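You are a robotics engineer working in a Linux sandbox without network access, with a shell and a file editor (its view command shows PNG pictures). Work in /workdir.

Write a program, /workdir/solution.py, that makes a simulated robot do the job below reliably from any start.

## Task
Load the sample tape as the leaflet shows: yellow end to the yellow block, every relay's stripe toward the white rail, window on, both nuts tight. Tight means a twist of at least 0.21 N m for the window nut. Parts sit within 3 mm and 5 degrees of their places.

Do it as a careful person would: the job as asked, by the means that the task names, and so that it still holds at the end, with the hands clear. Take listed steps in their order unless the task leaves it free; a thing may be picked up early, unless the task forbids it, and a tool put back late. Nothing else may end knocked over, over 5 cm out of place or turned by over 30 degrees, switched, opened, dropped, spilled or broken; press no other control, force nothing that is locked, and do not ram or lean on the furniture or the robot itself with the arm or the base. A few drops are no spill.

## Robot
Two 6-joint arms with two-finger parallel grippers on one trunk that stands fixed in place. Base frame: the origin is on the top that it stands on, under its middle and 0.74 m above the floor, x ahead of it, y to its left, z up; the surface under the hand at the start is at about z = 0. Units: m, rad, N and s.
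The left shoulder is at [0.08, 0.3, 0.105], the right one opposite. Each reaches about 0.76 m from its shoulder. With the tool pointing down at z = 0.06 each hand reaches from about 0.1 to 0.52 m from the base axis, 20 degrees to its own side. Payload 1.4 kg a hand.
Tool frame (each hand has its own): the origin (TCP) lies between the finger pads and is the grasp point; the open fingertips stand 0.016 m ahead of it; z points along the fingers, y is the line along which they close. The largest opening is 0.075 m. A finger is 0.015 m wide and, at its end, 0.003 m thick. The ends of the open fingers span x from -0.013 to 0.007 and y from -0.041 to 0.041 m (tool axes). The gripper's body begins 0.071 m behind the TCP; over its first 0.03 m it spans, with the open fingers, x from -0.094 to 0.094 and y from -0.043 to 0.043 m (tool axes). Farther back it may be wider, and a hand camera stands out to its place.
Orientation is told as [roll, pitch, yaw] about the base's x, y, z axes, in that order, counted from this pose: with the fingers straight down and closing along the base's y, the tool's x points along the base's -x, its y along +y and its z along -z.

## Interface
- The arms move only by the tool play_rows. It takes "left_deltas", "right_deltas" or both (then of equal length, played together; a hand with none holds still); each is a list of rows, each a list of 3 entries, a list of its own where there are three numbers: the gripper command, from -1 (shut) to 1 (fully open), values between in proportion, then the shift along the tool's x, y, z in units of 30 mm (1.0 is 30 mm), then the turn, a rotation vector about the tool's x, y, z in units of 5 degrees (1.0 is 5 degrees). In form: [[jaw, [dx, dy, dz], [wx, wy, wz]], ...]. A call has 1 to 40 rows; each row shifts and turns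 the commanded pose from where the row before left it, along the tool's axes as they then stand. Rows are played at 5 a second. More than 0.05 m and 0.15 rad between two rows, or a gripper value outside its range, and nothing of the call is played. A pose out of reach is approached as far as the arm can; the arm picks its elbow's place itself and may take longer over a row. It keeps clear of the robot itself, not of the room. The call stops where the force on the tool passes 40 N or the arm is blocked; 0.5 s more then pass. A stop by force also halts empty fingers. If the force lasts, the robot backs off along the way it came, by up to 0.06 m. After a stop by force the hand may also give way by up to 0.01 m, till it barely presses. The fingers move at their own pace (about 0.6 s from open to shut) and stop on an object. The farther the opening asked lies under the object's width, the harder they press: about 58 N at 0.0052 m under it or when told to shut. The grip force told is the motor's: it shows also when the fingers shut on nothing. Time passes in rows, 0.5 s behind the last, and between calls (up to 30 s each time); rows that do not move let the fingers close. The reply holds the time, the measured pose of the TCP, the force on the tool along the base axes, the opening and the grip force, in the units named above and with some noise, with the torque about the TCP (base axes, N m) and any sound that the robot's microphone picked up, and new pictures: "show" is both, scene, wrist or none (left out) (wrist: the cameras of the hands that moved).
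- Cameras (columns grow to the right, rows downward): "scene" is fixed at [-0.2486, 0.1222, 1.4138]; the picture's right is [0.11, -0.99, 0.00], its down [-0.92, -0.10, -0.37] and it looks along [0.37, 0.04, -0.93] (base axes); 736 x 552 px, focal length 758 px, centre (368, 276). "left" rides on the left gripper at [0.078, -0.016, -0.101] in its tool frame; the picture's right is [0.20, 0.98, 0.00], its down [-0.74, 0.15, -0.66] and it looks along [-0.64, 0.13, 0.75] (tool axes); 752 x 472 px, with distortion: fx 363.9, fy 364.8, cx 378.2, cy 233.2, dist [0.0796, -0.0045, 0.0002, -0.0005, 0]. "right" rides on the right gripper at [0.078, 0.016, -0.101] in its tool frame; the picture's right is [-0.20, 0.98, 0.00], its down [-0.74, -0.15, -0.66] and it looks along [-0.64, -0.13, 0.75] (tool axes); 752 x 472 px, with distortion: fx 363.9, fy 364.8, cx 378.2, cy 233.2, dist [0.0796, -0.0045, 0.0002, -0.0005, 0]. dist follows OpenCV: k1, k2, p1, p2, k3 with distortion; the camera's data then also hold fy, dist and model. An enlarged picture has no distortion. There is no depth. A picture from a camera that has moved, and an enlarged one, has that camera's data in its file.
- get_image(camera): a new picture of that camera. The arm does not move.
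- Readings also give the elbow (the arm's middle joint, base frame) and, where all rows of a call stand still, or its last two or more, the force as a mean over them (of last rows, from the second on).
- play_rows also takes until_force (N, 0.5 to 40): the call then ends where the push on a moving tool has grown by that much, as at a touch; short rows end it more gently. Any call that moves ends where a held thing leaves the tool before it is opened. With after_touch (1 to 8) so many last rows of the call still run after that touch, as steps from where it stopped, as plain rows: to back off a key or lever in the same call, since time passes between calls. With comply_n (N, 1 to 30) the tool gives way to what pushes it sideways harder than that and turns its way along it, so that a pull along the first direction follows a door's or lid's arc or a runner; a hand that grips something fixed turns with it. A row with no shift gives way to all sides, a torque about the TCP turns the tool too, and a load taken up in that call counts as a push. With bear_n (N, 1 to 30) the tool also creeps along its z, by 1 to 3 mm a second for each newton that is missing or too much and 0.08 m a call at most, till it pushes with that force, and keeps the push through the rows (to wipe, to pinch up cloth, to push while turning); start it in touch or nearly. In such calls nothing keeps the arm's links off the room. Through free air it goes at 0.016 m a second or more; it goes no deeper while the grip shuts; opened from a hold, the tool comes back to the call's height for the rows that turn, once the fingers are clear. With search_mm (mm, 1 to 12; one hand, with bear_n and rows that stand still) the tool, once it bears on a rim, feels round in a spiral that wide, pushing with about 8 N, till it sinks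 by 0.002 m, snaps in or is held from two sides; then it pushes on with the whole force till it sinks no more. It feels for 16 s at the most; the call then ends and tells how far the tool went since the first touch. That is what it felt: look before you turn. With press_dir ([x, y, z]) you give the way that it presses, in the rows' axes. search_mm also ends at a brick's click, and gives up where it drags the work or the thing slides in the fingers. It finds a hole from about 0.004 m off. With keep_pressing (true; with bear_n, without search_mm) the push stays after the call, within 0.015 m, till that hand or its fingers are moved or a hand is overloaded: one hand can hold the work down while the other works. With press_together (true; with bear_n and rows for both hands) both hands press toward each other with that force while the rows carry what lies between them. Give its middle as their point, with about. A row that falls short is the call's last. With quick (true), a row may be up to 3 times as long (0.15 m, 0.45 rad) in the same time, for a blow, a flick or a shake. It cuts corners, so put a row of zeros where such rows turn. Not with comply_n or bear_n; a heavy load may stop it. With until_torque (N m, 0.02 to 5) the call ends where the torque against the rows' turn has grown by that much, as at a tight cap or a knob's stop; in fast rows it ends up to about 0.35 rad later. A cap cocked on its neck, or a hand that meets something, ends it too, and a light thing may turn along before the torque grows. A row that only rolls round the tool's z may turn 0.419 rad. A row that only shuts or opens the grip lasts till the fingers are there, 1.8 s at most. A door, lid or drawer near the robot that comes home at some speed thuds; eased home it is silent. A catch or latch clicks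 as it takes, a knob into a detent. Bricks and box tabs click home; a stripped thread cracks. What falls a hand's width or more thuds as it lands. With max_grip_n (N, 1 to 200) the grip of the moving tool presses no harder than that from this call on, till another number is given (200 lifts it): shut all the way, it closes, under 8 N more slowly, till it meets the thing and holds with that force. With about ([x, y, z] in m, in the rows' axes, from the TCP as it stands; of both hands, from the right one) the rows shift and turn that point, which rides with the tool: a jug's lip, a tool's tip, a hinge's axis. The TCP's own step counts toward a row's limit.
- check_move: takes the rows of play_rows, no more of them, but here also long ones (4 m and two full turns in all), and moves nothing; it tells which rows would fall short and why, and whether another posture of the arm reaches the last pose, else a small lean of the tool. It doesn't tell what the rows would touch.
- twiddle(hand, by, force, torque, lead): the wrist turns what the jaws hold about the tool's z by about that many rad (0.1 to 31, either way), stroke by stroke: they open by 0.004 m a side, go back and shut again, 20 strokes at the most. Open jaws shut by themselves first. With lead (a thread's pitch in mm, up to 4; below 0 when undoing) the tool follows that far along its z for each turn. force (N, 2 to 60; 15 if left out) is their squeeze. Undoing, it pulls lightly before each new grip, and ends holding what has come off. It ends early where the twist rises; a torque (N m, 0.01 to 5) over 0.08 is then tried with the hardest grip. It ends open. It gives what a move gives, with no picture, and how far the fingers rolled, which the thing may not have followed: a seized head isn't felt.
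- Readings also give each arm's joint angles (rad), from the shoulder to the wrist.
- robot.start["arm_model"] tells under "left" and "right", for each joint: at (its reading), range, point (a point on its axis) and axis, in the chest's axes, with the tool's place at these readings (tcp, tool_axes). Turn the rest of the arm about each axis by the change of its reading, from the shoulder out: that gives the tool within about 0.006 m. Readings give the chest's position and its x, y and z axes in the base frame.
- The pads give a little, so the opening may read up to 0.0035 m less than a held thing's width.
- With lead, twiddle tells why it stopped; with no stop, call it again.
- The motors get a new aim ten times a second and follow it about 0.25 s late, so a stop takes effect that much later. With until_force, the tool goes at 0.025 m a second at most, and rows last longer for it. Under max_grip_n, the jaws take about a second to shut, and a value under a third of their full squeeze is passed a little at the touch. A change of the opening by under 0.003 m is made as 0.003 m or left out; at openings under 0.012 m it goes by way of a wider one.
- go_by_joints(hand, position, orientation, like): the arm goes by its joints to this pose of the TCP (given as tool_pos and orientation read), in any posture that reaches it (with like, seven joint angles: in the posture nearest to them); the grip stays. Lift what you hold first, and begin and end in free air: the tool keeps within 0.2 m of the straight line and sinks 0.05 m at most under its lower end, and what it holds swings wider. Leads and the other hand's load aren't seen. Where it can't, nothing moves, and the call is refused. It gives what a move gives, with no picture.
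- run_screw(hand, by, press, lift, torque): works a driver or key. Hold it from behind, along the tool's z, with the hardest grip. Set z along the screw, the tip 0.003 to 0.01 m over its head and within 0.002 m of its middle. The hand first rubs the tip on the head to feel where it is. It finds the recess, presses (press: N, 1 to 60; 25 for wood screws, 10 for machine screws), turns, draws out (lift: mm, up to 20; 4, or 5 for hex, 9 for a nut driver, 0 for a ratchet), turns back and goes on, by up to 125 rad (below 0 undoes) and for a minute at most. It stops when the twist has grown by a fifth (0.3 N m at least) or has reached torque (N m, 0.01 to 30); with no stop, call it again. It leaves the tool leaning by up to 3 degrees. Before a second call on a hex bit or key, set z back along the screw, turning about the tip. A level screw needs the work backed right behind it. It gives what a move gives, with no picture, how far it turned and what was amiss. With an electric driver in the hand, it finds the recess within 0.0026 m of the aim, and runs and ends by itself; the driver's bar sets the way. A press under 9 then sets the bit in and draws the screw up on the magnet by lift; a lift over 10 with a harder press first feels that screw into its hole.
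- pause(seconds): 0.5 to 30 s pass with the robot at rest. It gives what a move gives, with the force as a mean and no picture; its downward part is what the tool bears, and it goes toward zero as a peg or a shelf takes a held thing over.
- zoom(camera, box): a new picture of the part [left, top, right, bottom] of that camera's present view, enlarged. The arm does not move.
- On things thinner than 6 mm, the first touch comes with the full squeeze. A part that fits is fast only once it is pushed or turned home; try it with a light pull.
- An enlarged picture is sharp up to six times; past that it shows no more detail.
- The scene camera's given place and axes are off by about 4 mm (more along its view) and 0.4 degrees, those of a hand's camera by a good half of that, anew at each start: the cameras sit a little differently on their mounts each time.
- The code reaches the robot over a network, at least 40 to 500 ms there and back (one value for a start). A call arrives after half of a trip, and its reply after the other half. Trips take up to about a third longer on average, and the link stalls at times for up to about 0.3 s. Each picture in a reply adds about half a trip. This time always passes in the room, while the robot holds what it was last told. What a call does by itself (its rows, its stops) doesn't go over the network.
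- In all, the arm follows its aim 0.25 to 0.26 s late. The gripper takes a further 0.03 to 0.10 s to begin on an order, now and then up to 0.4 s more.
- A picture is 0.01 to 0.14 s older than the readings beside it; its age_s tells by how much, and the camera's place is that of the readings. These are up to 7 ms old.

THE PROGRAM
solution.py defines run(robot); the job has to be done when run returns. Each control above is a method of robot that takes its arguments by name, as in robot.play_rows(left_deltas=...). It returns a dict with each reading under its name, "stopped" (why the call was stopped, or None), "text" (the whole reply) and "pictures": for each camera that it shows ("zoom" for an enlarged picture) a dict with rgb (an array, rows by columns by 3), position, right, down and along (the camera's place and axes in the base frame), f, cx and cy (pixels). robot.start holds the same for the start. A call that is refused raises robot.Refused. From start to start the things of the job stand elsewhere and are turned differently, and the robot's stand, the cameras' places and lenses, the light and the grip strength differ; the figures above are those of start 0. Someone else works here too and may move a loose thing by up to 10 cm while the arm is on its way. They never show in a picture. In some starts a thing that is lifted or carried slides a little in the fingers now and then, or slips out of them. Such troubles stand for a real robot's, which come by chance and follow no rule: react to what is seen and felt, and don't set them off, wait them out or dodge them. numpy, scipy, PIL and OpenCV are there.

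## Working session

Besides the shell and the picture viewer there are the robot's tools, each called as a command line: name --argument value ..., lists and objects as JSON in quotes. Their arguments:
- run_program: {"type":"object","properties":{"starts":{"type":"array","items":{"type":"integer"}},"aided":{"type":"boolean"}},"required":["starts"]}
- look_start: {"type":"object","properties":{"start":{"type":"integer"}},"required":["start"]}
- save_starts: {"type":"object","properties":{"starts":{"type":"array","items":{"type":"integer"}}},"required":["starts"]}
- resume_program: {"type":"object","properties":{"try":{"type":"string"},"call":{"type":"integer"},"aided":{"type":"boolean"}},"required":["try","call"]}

Start 0 reads:
time: 0.0
left_tool_pos: [0.3962, 0.2958, 0.1138]
left_orientation: [-0.007, 0.017, 0.004]
left_contact_force: [0.2, 0.0, 0.3]
left_wrist_torque: [0.0, 0.0, 0.01]
left_opening: 0.0751
left_grasp_force: 0.0
left_joint angles: [0.007, 0.44, 0.0, 1.335, 1.386, 1.564, 0.01]
left_elbow: [0.1921, 0.299, 0.3438]
right_tool_pos: [0.3986, -0.295, 0.1192]
right_orientation: [0.008, 0.026, 0.0]
right_contact_force: [0.3, 0.0, 0.2]
right_wrist_torque: [0.01, -0.01, -0.03]
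right_opening: 0.0751
right_grasp_force: 0.1
right_joint angles: [0.009, 0.459, 0.0, 1.285, 1.422, 1.562, 0.009]
right_elbow: [0.197, -0.2991, 0.3419]
chest position: [0.0001, -0.0001, 0.1051]
chest axes: [[1.0, 0.0, 0.0], [0.0, 1.0, 0.0], [0.0, 0.0, 1.0]]
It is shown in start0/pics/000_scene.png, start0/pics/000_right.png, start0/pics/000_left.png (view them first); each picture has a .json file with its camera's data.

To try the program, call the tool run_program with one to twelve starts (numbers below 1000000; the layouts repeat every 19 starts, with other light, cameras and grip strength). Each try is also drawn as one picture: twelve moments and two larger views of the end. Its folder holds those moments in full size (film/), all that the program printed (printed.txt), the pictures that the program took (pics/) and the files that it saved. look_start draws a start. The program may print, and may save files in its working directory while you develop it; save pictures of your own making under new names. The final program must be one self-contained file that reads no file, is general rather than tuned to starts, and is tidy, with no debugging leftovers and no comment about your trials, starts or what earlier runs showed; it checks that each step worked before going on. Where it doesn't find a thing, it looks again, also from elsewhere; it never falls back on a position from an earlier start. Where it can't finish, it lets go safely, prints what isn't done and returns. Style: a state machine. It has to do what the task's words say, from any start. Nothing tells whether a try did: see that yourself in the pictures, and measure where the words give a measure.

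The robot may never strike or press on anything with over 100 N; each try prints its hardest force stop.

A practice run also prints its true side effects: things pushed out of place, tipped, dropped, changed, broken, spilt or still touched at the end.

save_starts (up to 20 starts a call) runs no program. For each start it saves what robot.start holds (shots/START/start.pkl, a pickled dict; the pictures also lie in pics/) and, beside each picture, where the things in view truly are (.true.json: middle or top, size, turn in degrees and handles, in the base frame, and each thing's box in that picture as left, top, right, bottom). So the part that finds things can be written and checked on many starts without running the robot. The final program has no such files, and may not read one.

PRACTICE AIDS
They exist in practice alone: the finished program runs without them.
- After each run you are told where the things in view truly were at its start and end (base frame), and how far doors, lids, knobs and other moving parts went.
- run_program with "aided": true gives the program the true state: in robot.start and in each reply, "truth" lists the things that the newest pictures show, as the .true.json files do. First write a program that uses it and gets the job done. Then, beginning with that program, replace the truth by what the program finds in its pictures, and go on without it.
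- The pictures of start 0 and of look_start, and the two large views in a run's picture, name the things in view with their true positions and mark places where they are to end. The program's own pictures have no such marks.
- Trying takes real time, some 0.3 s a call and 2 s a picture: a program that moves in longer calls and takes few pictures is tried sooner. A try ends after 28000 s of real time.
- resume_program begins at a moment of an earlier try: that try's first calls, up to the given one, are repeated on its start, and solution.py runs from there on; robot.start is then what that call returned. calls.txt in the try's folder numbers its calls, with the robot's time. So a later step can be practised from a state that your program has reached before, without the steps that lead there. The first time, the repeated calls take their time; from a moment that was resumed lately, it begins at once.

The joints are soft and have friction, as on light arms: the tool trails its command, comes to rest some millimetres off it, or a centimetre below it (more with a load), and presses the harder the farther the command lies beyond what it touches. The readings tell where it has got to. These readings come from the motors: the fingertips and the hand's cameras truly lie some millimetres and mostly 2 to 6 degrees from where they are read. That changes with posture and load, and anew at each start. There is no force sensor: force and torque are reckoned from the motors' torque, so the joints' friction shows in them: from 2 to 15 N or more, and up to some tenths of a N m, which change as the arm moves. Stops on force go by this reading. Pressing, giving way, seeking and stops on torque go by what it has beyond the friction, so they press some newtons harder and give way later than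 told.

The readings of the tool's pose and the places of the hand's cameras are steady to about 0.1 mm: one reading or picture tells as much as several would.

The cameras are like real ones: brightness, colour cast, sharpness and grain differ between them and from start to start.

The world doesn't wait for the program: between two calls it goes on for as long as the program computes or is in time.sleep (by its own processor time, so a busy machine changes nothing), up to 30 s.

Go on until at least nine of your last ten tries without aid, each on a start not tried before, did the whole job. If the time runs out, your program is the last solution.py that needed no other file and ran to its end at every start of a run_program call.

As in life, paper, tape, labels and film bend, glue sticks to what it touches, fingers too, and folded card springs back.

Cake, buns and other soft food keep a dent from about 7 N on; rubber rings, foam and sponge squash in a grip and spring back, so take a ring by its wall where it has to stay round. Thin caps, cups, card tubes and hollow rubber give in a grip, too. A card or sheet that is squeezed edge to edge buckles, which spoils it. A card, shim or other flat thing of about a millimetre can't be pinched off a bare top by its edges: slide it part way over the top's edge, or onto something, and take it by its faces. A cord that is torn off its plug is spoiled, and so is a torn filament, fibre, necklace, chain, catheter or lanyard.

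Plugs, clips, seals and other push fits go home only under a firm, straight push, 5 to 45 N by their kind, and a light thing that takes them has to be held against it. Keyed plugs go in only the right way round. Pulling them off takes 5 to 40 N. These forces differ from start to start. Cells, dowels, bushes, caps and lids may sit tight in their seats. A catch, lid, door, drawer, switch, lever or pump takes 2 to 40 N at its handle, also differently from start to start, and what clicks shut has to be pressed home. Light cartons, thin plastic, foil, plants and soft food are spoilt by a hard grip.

```bash
cd /workdir; ls -laR . | head -50; for f in start0/pics/*.json; do echo $f; cat $f; echo; done; nproc; free -g; python3 -c "import cv2, numpy, scipy; print(cv2.__version__, numpy.__version__, scipy.__version__)"
```

```text
.:
total 16
drwxr-xr-x  4 agent agent 4096 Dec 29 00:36 .
drwxr-xr-x 22 root  root  4096 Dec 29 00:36 ..
drwxr-xr-x  2 agent agent 4096 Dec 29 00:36 pics
drwxr-xr-x  3 agent agent 4096 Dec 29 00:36 start0

./pics:
total 8
drwxr-xr-x 2 agent agent 4096 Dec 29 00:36 .
drwxr-xr-x 4 agent agent 4096 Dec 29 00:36 ..

./start0:
total 12
drwxr-xr-x 3 agent agent 4096 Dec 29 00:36 .
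drwxr-xr-x 4 agent agent 4096 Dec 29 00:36 ..
drwxr-xr-x 2 agent agent 4096 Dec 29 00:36 pics

./start0/pics:
total 1416
drwxr-xr-x 2 agent agent   4096 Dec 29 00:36 .
drwxr-xr-x 3 agent agent   4096 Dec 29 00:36 ..
-rw-r--r-- 1 agent agent    277 Jan  1  1970 000_left.json
-rw-r--r-- 1 agent agent 403445 Jan  1  1970 000_left.png
-rw-r--r-- 1 agent agent    278 Jan  1  1970 000_right.json
-rw-r--r-- 1 agent agent 458977 Jan  1  1970 000_right.png
-rw-r--r-- 1 agent agent    197 Jan  1  1970 000_scene.json
-rw-r--r-- 1 agent agent 560157 Jan  1  1970 000_scene.png
start0/pics/000_left.json
{"position": [0.3197, 0.2802, 0.2153], "right": [-0.2066, 0.9784, -0.0045], "down": [0.7503, 0.1613, 0.6412], "along": [0.628, 0.1292, -0.7674], "f": 363.9, "cx": 378.2, "cy": 233.2, "fy": 364.8, "dist": [0.0796, -0.0045, 0.0002, -0.0005, 0], "model": "radial", "age_s": 0.019}
start0/pics/000_right.json
{"position": [0.3221, -0.2803, 0.2228], "right": [0.2035, 0.9791, 0.0015], "down": [0.7559, -0.158, 0.6353], "along": [0.6223, -0.1281, -0.7722], "f": 363.9, "cx": 378.2, "cy": 233.2, "fy": 364.8, "dist": [0.0796, -0.0045, 0.0002, -0.0005, 0], "model": "radial", "age_s": 0.021}
start0/pics/000_scene.json
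{"position": [-0.2486, 0.1222, 1.4138], "right": [0.1071, -0.9942, 0.0], "down": [-0.9223, -0.0994, -0.3736], "along": [0.3714, 0.04, -0.9276], "f": 758.3, "cx": 368.0, "cy": 276.0, "age_s": 0.021}
2
               total        used        free      shared  buff/cache   available
Mem:               3           0           3           0           0           3
Swap:              0           0           0
4.12.0 2.3.5 1.16.1
```

View /workdir/start0/pics/000_scene.png

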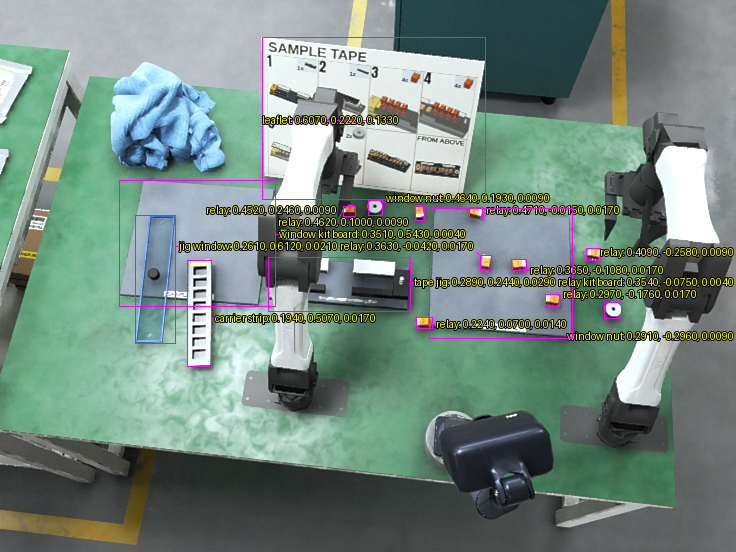

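View /workdir/start0/pics/000_right.png

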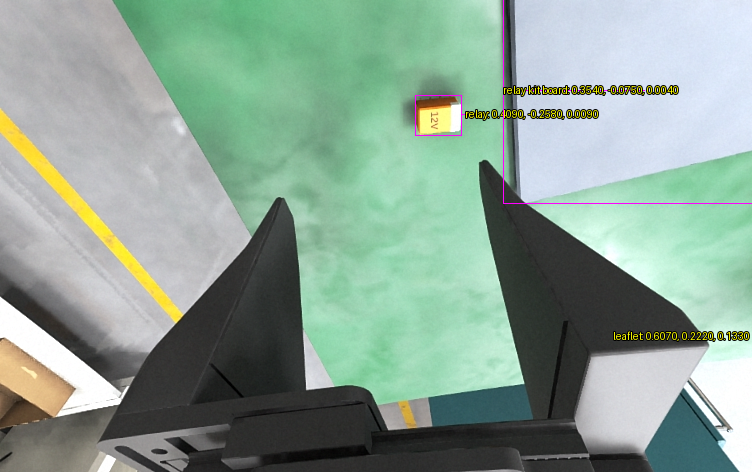

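View /workdir/start0/pics/000_left.png

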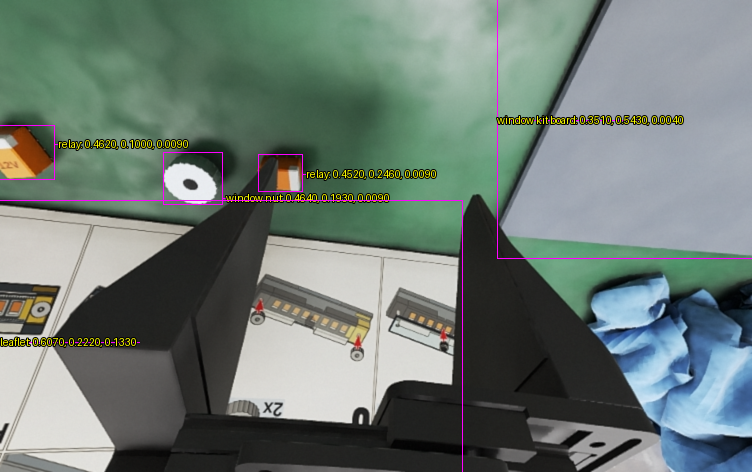

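save_starts --starts '[0,1,2,3,4,5,6,7,8,9,10,11,12,13,14,15,16,17,18]'

```text
shots/0: start.pkl, pics/000_scene.true.json, pics/000_right.true.json, pics/000_left.true.json
shots/1: start.pkl, pics/000_scene.true.json, pics/000_right.true.json, pics/000_left.true.json
shots/2: start.pkl, pics/000_scene.true.json, pics/000_right.true.json, pics/000_left.true.json
shots/3: start.pkl, pics/000_scene.true.json, pics/000_right.true.json, pics/000_left.true.json
shots/4: start.pkl, pics/000_scene.true.json, pics/000_right.true.json, pics/000_left.true.json
shots/5: start.pkl, pics/000_scene.true.json, pics/000_right.true.json, pics/000_left.true.json
shots/6: start.pkl, pics/000_scene.true.json, pics/000_right.true.json, pics/000_left.true.json
shots/7: start.pkl, pics/000_scene.true.json, pics/000_right.true.json, pics/000_left.true.json
shots/8: start.pkl, pics/000_scene.true.json, pics/000_right.true.json, pics/000_left.true.json
shots/9: start.pkl, pics/000_scene.true.json, pics/000_right.true.json, pics/000_left.true.json
shots/10: start.pkl, pics/000_scene.true.json, pics/000_right.true.json, pics/000_left.true.json
shots/11: start.pkl, pics/000_scene.true.json, pics/000_right.true.json, pics/000_left.true.json
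shots/12: start.pkl, pics/000_scene.true.json, pics/000_right.true.json, pics/000_left.true.json
shots/13: start.pkl, pics/000_scene.true.json, pics/000_right.true.json, pics/000_left.true.json
shots/14: start.pkl, pics/000_scene.true.json, pics/000_right.true.json, pics/000_left.true.json
shots/15: start.pkl, pics/000_scene.true.json, pics/000_right.true.json, pics/000_left.true.json
shots/16: start.pkl, pics/000_scene.true.json, pics/000_right.true.json, pics/000_left.true.json
shots/17: start.pkl, pics/000_scene.true.json, pics/000_right.true.json, pics/000_left.true.json
shots/18: start.pkl, pics/000_scene.true.json, pics/000_right.true.json, pics/000_left.true.json
```

look_start --start 1

```text
time: 0.0
left_tool_pos: [0.3981, 0.2956, 0.1129]
left_orientation: [-0.007, 0.012, 0.003]
left_contact_force: [0.3, -0.3, 0.4]
left_wrist_torque: [-0.02, -0.02, 0.01]
left_opening: 0.075
left_grasp_force: 0.1
left_joint angles: [0.009, 0.442, 0.0, 1.333, 1.379, 1.564, 0.012]
left_elbow: [0.1931, 0.299, 0.344]
right_tool_pos: [0.3965, -0.2959, 0.12]
right_orientation: [0.005, 0.033, -0.003]
right_contact_force: [-0.3, -0.5, -0.6]
right_wrist_torque: [-0.01, -0.01, 0.03]
right_opening: 0.075
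right_grasp_force: 0.1
right_joint angles: [0.007, 0.459, 0.0, 1.286, 1.431, 1.564, 0.012]
right_elbow: [0.1971, -0.2991, 0.3418]
chest position: [-0.0, 0.0001, 0.105]
chest axes: [[1.0, 0.0, 0.0], [0.0, 1.0, 0.0], [0.0, 0.0, 1.0]]
pictures: runs/002_start1/pics/000_scene.png, runs/002_start1/pics/000_right.png, runs/002_start1/pics/000_left.png
```

```bash
cd /workdir; ls -R shots/0; cat shots/0/pics/000_scene.true.json; echo; python3 -c "
import pickle
d=pickle.load(open('shots/0/start.pkl','rb'))
for k,v in d.items():
    if k=='pictures':
        for c,p in v.items(): print(c,{a:(b if a!='rgb' else b.shape) for a,b in p.items()})
    else: print(k,':',repr(v))
"
```

```text
shots/0:
pics
start.pkl

shots/0/pics:
000_left.json
000_left.png
000_left.true.json
000_right.json
000_right.png
000_right.true.json
000_scene.json
000_scene.png
000_scene.true.json
{"time_s": 0.0, "things": [{"name": "tape jig", "centre": [0.289, 0.244, 0.029], "size": [0.276, 0.09, 0.059], "yaw": -88.0, "tilt": 0, "foot_top_z": [0.0, 0.059], "box": [268, 257, 410, 311]}, {"name": "carrier strip", "centre": [0.194, 0.507, 0.017], "size": [0.212, 0.044, 0.021], "yaw": -171.0, "tilt": 4, "foot_top_z": [-0.001, 0.034], "box": [187, 260, 211, 366]}, {"name": "relay", "centre": [0.452, 0.246, 0.009], "size": [0.016, 0.024, 0.018], "yaw": 6.0, "tilt": 0, "foot_top_z": [0.0, 0.018], "box": [343, 206, 355, 216]}, {"name": "relay", "centre": [0.462, 0.1, 0.009], "size": [0.016, 0.024, 0.018], "yaw": 103.0, "tilt": 0, "foot_top_z": [0.0, 0.018], "box": [415, 206, 424, 220]}, {"name": "relay", "centre": [0.409, -0.258, 0.009], "size": [0.016, 0.024, 0.018], "yaw": -9.0, "tilt": 0, "foot_top_z": [0.0, 0.018], "box": [586, 248, 600, 260]}, {"name": "relay", "centre": [0.297, -0.176, 0.017], "size": [0.016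, 0.024, 0.018], "yaw": -4.0, "tilt": 0, "foot_top_z": [0.008, 0.026], "box": [545, 294, 559, 306]}, {"name": "relay", "centre": [0.224, 0.07, 0.014], "size": [0.016, 0.024, 0.018], "yaw": -2.0, "tilt": 32, "foot_top_z": [0.0, 0.028], "box": [416, 317, 432, 328]}, {"name": "relay", "centre": [0.363, -0.042, 0.017], "size": [0.016, 0.024, 0.018], "yaw": -94.0, "tilt": 0, "foot_top_z": [0.008, 0.026], "box": [480, 255, 491, 270]}, {"name": "relay", "centre": [0.365, -0.108, 0.017], "size": [0.016, 0.024, 0.018], "yaw": -166.0, "tilt": 0, "foot_top_z": [0.008, 0.026], "box": [511, 259, 526, 270]}, {"name": "relay", "centre": [0.471, -0.015, 0.017], "size": [0.016, 0.024, 0.018], "yaw": 173.0, "tilt": 0, "foot_top_z": [0.008, 0.026], "box": [469, 207, 482, 219]}, {"name": "jig window", "centre": [0.261, 0.612, 0.021], "size": [0.272, 0.052, 0.025], "yaw": 7.0, "tilt": 0, "foot_top_z": [0.008, 0.033], "box": [135, 215, 175, 343]}, {"name": "window nut", "centre": [0.464, 0.193, 0.009], "size": [0.029, 0.029, 0.018], "yaw": 117.0, "tilt": 0, "foot_top_z": [0.0, 0.018], "box": [368, 200, 382, 215]}, {"name": "window nut", "centre": [0.291, -0.296, 0.009], "size": [0.029, 0.029, 0.018], "yaw": -154.0, "tilt": 0, "foot_top_z": [0.0, 0.018], "box": [604, 302, 621, 318]}, {"name": "leaflet", "centre": [0.607, 0.222, 0.133], "size": [0.42, 0.193, 0.265], "yaw": -91.0, "tilt": 0, "foot_top_z": [0.0, 0.265], "box": [262, 37, 485, 199]}, {"name": "relay kit board", "centre": [0.354, -0.075, 0.004], "size": [0.28, 0.26, 0.008], "yaw": -88.0, "tilt": 0, "foot_top_z": [0.0, 0.008], "box": [429, 208, 572, 338]}, {"name": "window kit board", "centre": [0.351, 0.543, 0.004], "size": [0.28, 0.26, 0.008], "yaw": -88.0, "tilt": 0, "foot_top_z": [0.0, 0.008], "box": [119, 180, 275, 306]}]}
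stopped : None
text : 'time: 0.0\nleft_tool_pos: [0.3962, 0.2958, 0.1138]\nleft_orientation: [-0.007, 0.017, 0.004]\nleft_contact_force: [0.2, 0.0, 0.3]\nleft_wrist_torque: [0.0, 0.0, 0.01]\nleft_opening: 0.0751\nleft_grasp_force: 0.0\nleft_joint angles: [0.007, 0.44, 0.0, 1.335, 1.386, 1.564, 0.01]\nleft_elbow: [0.1921, 0.299, 0.3438]\nright_tool_pos: [0.3986, -0.295, 0.1192]\nright_orientation: [0.008, 0.026, 0.0]\nright_contact_force: [0.3, 0.0, 0.2]\nright_wrist_torque: [0.01, -0.01, -0.03]\nright_opening: 0.0751\nright_grasp_force: 0.1\nright_joint angles: [0.009, 0.459, 0.0, 1.285, 1.422, 1.562, 0.009]\nright_elbow: [0.197, -0.2991, 0.3419]\nchest position: [0.0001, -0.0001, 0.1051]\nchest axes: [[1.0, 0.0, 0.0], [0.0, 1.0, 0.0], [0.0, 0.0, 1.0]]'
time : 0.0
left_tool_pos : [0.3962, 0.2958, 0.1138]
left_orientation : [-0.007, 0.017, 0.004]
left_contact_force : [0.2, 0.0, 0.3]
left_wrist_torque : [0.0, 0.0, 0.01]
left_opening : 0.0751
left_grasp_force : 0.0
left_joint angles : [0.007, 0.44, 0.0, 1.335, 1.386, 1.564, 0.01]
left_elbow : [0.1921, 0.299, 0.3438]
right_tool_pos : [0.3986, -0.295, 0.1192]
right_orientation : [0.008, 0.026, 0.0]
right_contact_force : [0.3, 0.0, 0.2]
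right_wrist_torque : [0.01, -0.01, -0.03]
right_opening : 0.0751
right_grasp_force : 0.1
right_joint angles : [0.009, 0.459, 0.0, 1.285, 1.422, 1.562, 0.009]
right_elbow : [0.197, -0.2991, 0.3419]
chest position : [0.0001, -0.0001, 0.1051]
chest axes : [[1.0, 0.0, 0.0], [0.0, 1.0, 0.0], [0.0, 0.0, 1.0]]
scene {'position': array([-0.2486,  0.1222,  1.4138]), 'right': array([ 0.1071, -0.9942,  0.    ]), 'down': array([-0.9223, -0.0994, -0.3736]), 'along': array([ 0.3714,  0.04  , -0.9276]), 'f': 758.3, 'cx': 368.0, 'cy': 276.0, 'age_s': 0.021, 'rgb': (552, 736, 3)}
right {'position': array([ 0.3221, -0.2803,  0.2228]), 'right': array([0.2035, 0.9791, 0.0015]), 'down': array([ 0.7559, -0.158 ,  0.6353]), 'along': array([ 0.6223, -0.1281, -0.7722]), 'f': 363.9, 'cx': 378.2, 'cy': 233.2, 'fy': 364.8, 'dist': array([ 0.0796, -0.0045,  0.0002, -0.0005,  0.    ]), 'model': 'radial', 'age_s': 0.021, 'rgb': (472, 752, 3)}
left {'position': array([0.3197, 0.2802, 0.2153]), 'right': array([-0.2066,  0.9784, -0.0045]), 'down': array([0.7503, 0.1613, 0.6412]), 'along': array([ 0.628 ,  0.1292, -0.7674]), 'f': 363.9, 'cx': 378.2, 'cy': 233.2, 'fy': 364.8, 'dist': array([ 0.0796, -0.0045,  0.0002, -0.0005,  0.    ]), 'model': 'radial', 'age_s': 0.019, 'rgb': (472, 752, 3)}
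arm_model : {'left': {'at': [0.00733, 0.43947, 0.0, 1.33448, 1.38509, 1.56329, 0.01134], 'range': [[-2.58309, 3.01942], [-1.53589, 2.05949], [0.0, 0.0], [0.03491, 3.05433], [-1.53589, 1.53589], [0.03491, 3.10669], [-2.05949, 2.05949]], 'point': [[0.06, 0.3, -0.0409], [0.08, 0.2998, 0.0], [0.08, 0.2998, 0.0], [0.1923, 0.299, 0.239], [0.4444, 0.2971, 0.2483], [0.4826, 0.2969, 0.1736], [0.4425, 0.2969, 0.139]], 'axis': [[0.0, 0.0, -1.0], [0.0074, 1.0, 0.0], [0.0, 0.0, 0.0], [0.0074, 1.0, 0.0], [0.0074, 1.0, 0.0], [0.9998, -0.0074, -0.0174], [0.0175, 0.0074, 0.9998]], 'slides': [False, False, False, False, False, False, False], 'tcp': [0.3962, 0.2958, 0.0088], 'tool_axes': [[-0.9998, -0.0039, 0.0175], [-0.004, 1.0, -0.0073], [-0.0175, -0.0074, -0.9998]]}, 'right': {'at': [0.00908, 0.45937, 0.0, 1.28491, 1.42262, 1.56207, 0.00942], 'range': [[-2.58309, 3.01942], [-1.53589, 2.05949], [0.0, 0.0], [0.03491, 3.05433], [-1.53589, 1.53589], [0.03491, 3.10669], [-2.05949, 2.05949]], 'point': [[0.06, -0.3, -0.0409], [0.08, -0.2998, 0.0], [0.08, -0.2998, 0.0], [0.1971, -0.2987, 0.2367], [0.4487, -0.2965, 0.2534], [0.4863, -0.2961, 0.1785], [0.446, -0.2962, 0.1442]], 'axis': [[0.0, 0.0, 1.0], [-0.009, 1.0, 0.0], [0.0, 0.0, 0.0], [-0.009, 1.0, 0.0], [-0.009, 1.0, 0.0], [-0.9996, -0.009, 0.0254], [-0.0255, 0.0084, -0.9996]], 'slides': [False, False, False, False, False, False, False], 'tcp': [0.3986, -0.2951, 0.0143], 'tool_axes': [[-0.9997, 0.0003, 0.0255], [0.0005, 1.0, 0.0084], [-0.0255, 0.0084, -0.9996]]}}
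```

View /workdir/runs/002_start1/pics/000_scene.png

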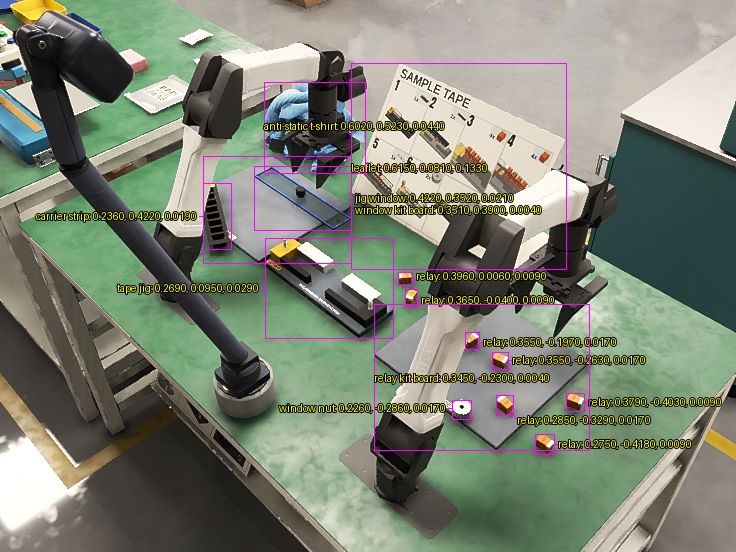

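```bash
cd /workdir; mkdir -p tmp; cat > tmp/sheet.py <<'E'
import pickle, numpy as np, cv2, json
for part,ids in enumerate([range(0,4),range(4,8),range(8,12),range(12,16),range(16,19)]):
    ims=[]
    for i in ids:
        d=pickle.load(open(f'shots/{i}/start.pkl','rb'))
        im=d['pictures']['scene']['rgb'][:,:,::-1].copy()
        cv2.putText(im,str(i),(10,30),0,1,(0,0,255),2)
        ims.append(im)
    while len(ims)<4: ims.append(ims[0]*0)
    cv2.imwrite(f'tmp/sheet{part}.png',np.vstack([np.hstack(ims[:2]),np.hstack(ims[2:])]))
for i in range(19):
    d=pickle.load(open(f'shots/{i}/start.pkl','rb'))
    p=d['pictures']['scene']
    print('==',i,p['position'],p['along'],p['f'],p['rgb'].shape, d['left_tool_pos'], d['pictures']['left']['f'], d['pictures']['left']['rgb'].shape, d['chest position'])
    t=json.load(open(f'shots/{i}/pics/000_scene.true.json'))['things']
    for x in t:
        if x['name'] not in ('relay',): print('   ',x['name'],x['centre'],x['size'],x['yaw'],x['tilt'])
    print('    relays',[(x['centre'],x['yaw'],x['tilt']) for x in t if x['name']=='relay'], set(tuple(x['size']) for x in t if x['name']=='relay'))
E
python3 tmp/sheet.py
```

```text
== 0 [-0.2486  0.1222  1.4138] [ 0.3714  0.04   -0.9276] 758.3 (552, 736, 3) [0.3962, 0.2958, 0.1138] 363.9 (472, 752, 3) [0.0001, -0.0001, 0.1051]
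    tape jig [0.289, 0.244, 0.029] [0.276, 0.09, 0.059] -88.0 0
    carrier strip [0.194, 0.507, 0.017] [0.212, 0.044, 0.021] -171.0 4
    jig window [0.261, 0.612, 0.021] [0.272, 0.052, 0.025] 7.0 0
    window nut [0.464, 0.193, 0.009] [0.029, 0.029, 0.018] 117.0 0
    window nut [0.291, -0.296, 0.009] [0.029, 0.029, 0.018] -154.0 0
    leaflet [0.607, 0.222, 0.133] [0.42, 0.193, 0.265] -91.0 0
    relay kit board [0.354, -0.075, 0.004] [0.28, 0.26, 0.008] -88.0 0
    window kit board [0.351, 0.543, 0.004] [0.28, 0.26, 0.008] -88.0 0
    relays [([0.452, 0.246, 0.009], 6.0, 0), ([0.462, 0.1, 0.009], 103.0, 0), ([0.409, -0.258, 0.009], -9.0, 0), ([0.297, -0.176, 0.017], -4.0, 0), ([0.224, 0.07, 0.014], -2.0, 32), ([0.363, -0.042, 0.017], -94.0, 0), ([0.365, -0.108, 0.017], -166.0, 0), ([0.471, -0.015, 0.017], 173.0, 0)] {(0.016, 0.024, 0.018)}
== 1 [-0.4088 -0.7321  1.023 ] [ 0.5059  0.5227 -0.6862] 758.3 (552, 736, 3) [0.3981, 0.2956, 0.1129] 363.9 (472, 752, 3) [-0.0, 0.0001, 0.105]
    tape jig [0.269, 0.095, 0.029] [0.276, 0.09, 0.059] -90.0 0
    carrier strip [0.236, 0.422, 0.019] [0.212, 0.044, 0.021] -118.0 0
    jig window [0.422, 0.352, 0.021] [0.272, 0.052, 0.025] -90.0 0
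    window nut [0.226, -0.286, 0.017] [0.029, 0.029, 0.018] -9.0 0
    relay kit board [0.345, -0.23, 0.004] [0.28, 0.26, 0.008] -90.0 0
    window kit board [0.351, 0.39, 0.004] [0.28, 0.26, 0.008] -90.0 0
    leaflet [0.615, 0.081, 0.133] [0.42, 0.193, 0.265] -90.0 0Traceback (most recent call last):
  File "/workdir/tmp/sheet.py", line 17, in <module>
    if x['name'] not in ('relay',): print('   ',x['name'],x['centre'],x['size'],x['yaw'],x['tilt'])
                                                                      ~^^^^^^^^
KeyError: 'size'
```

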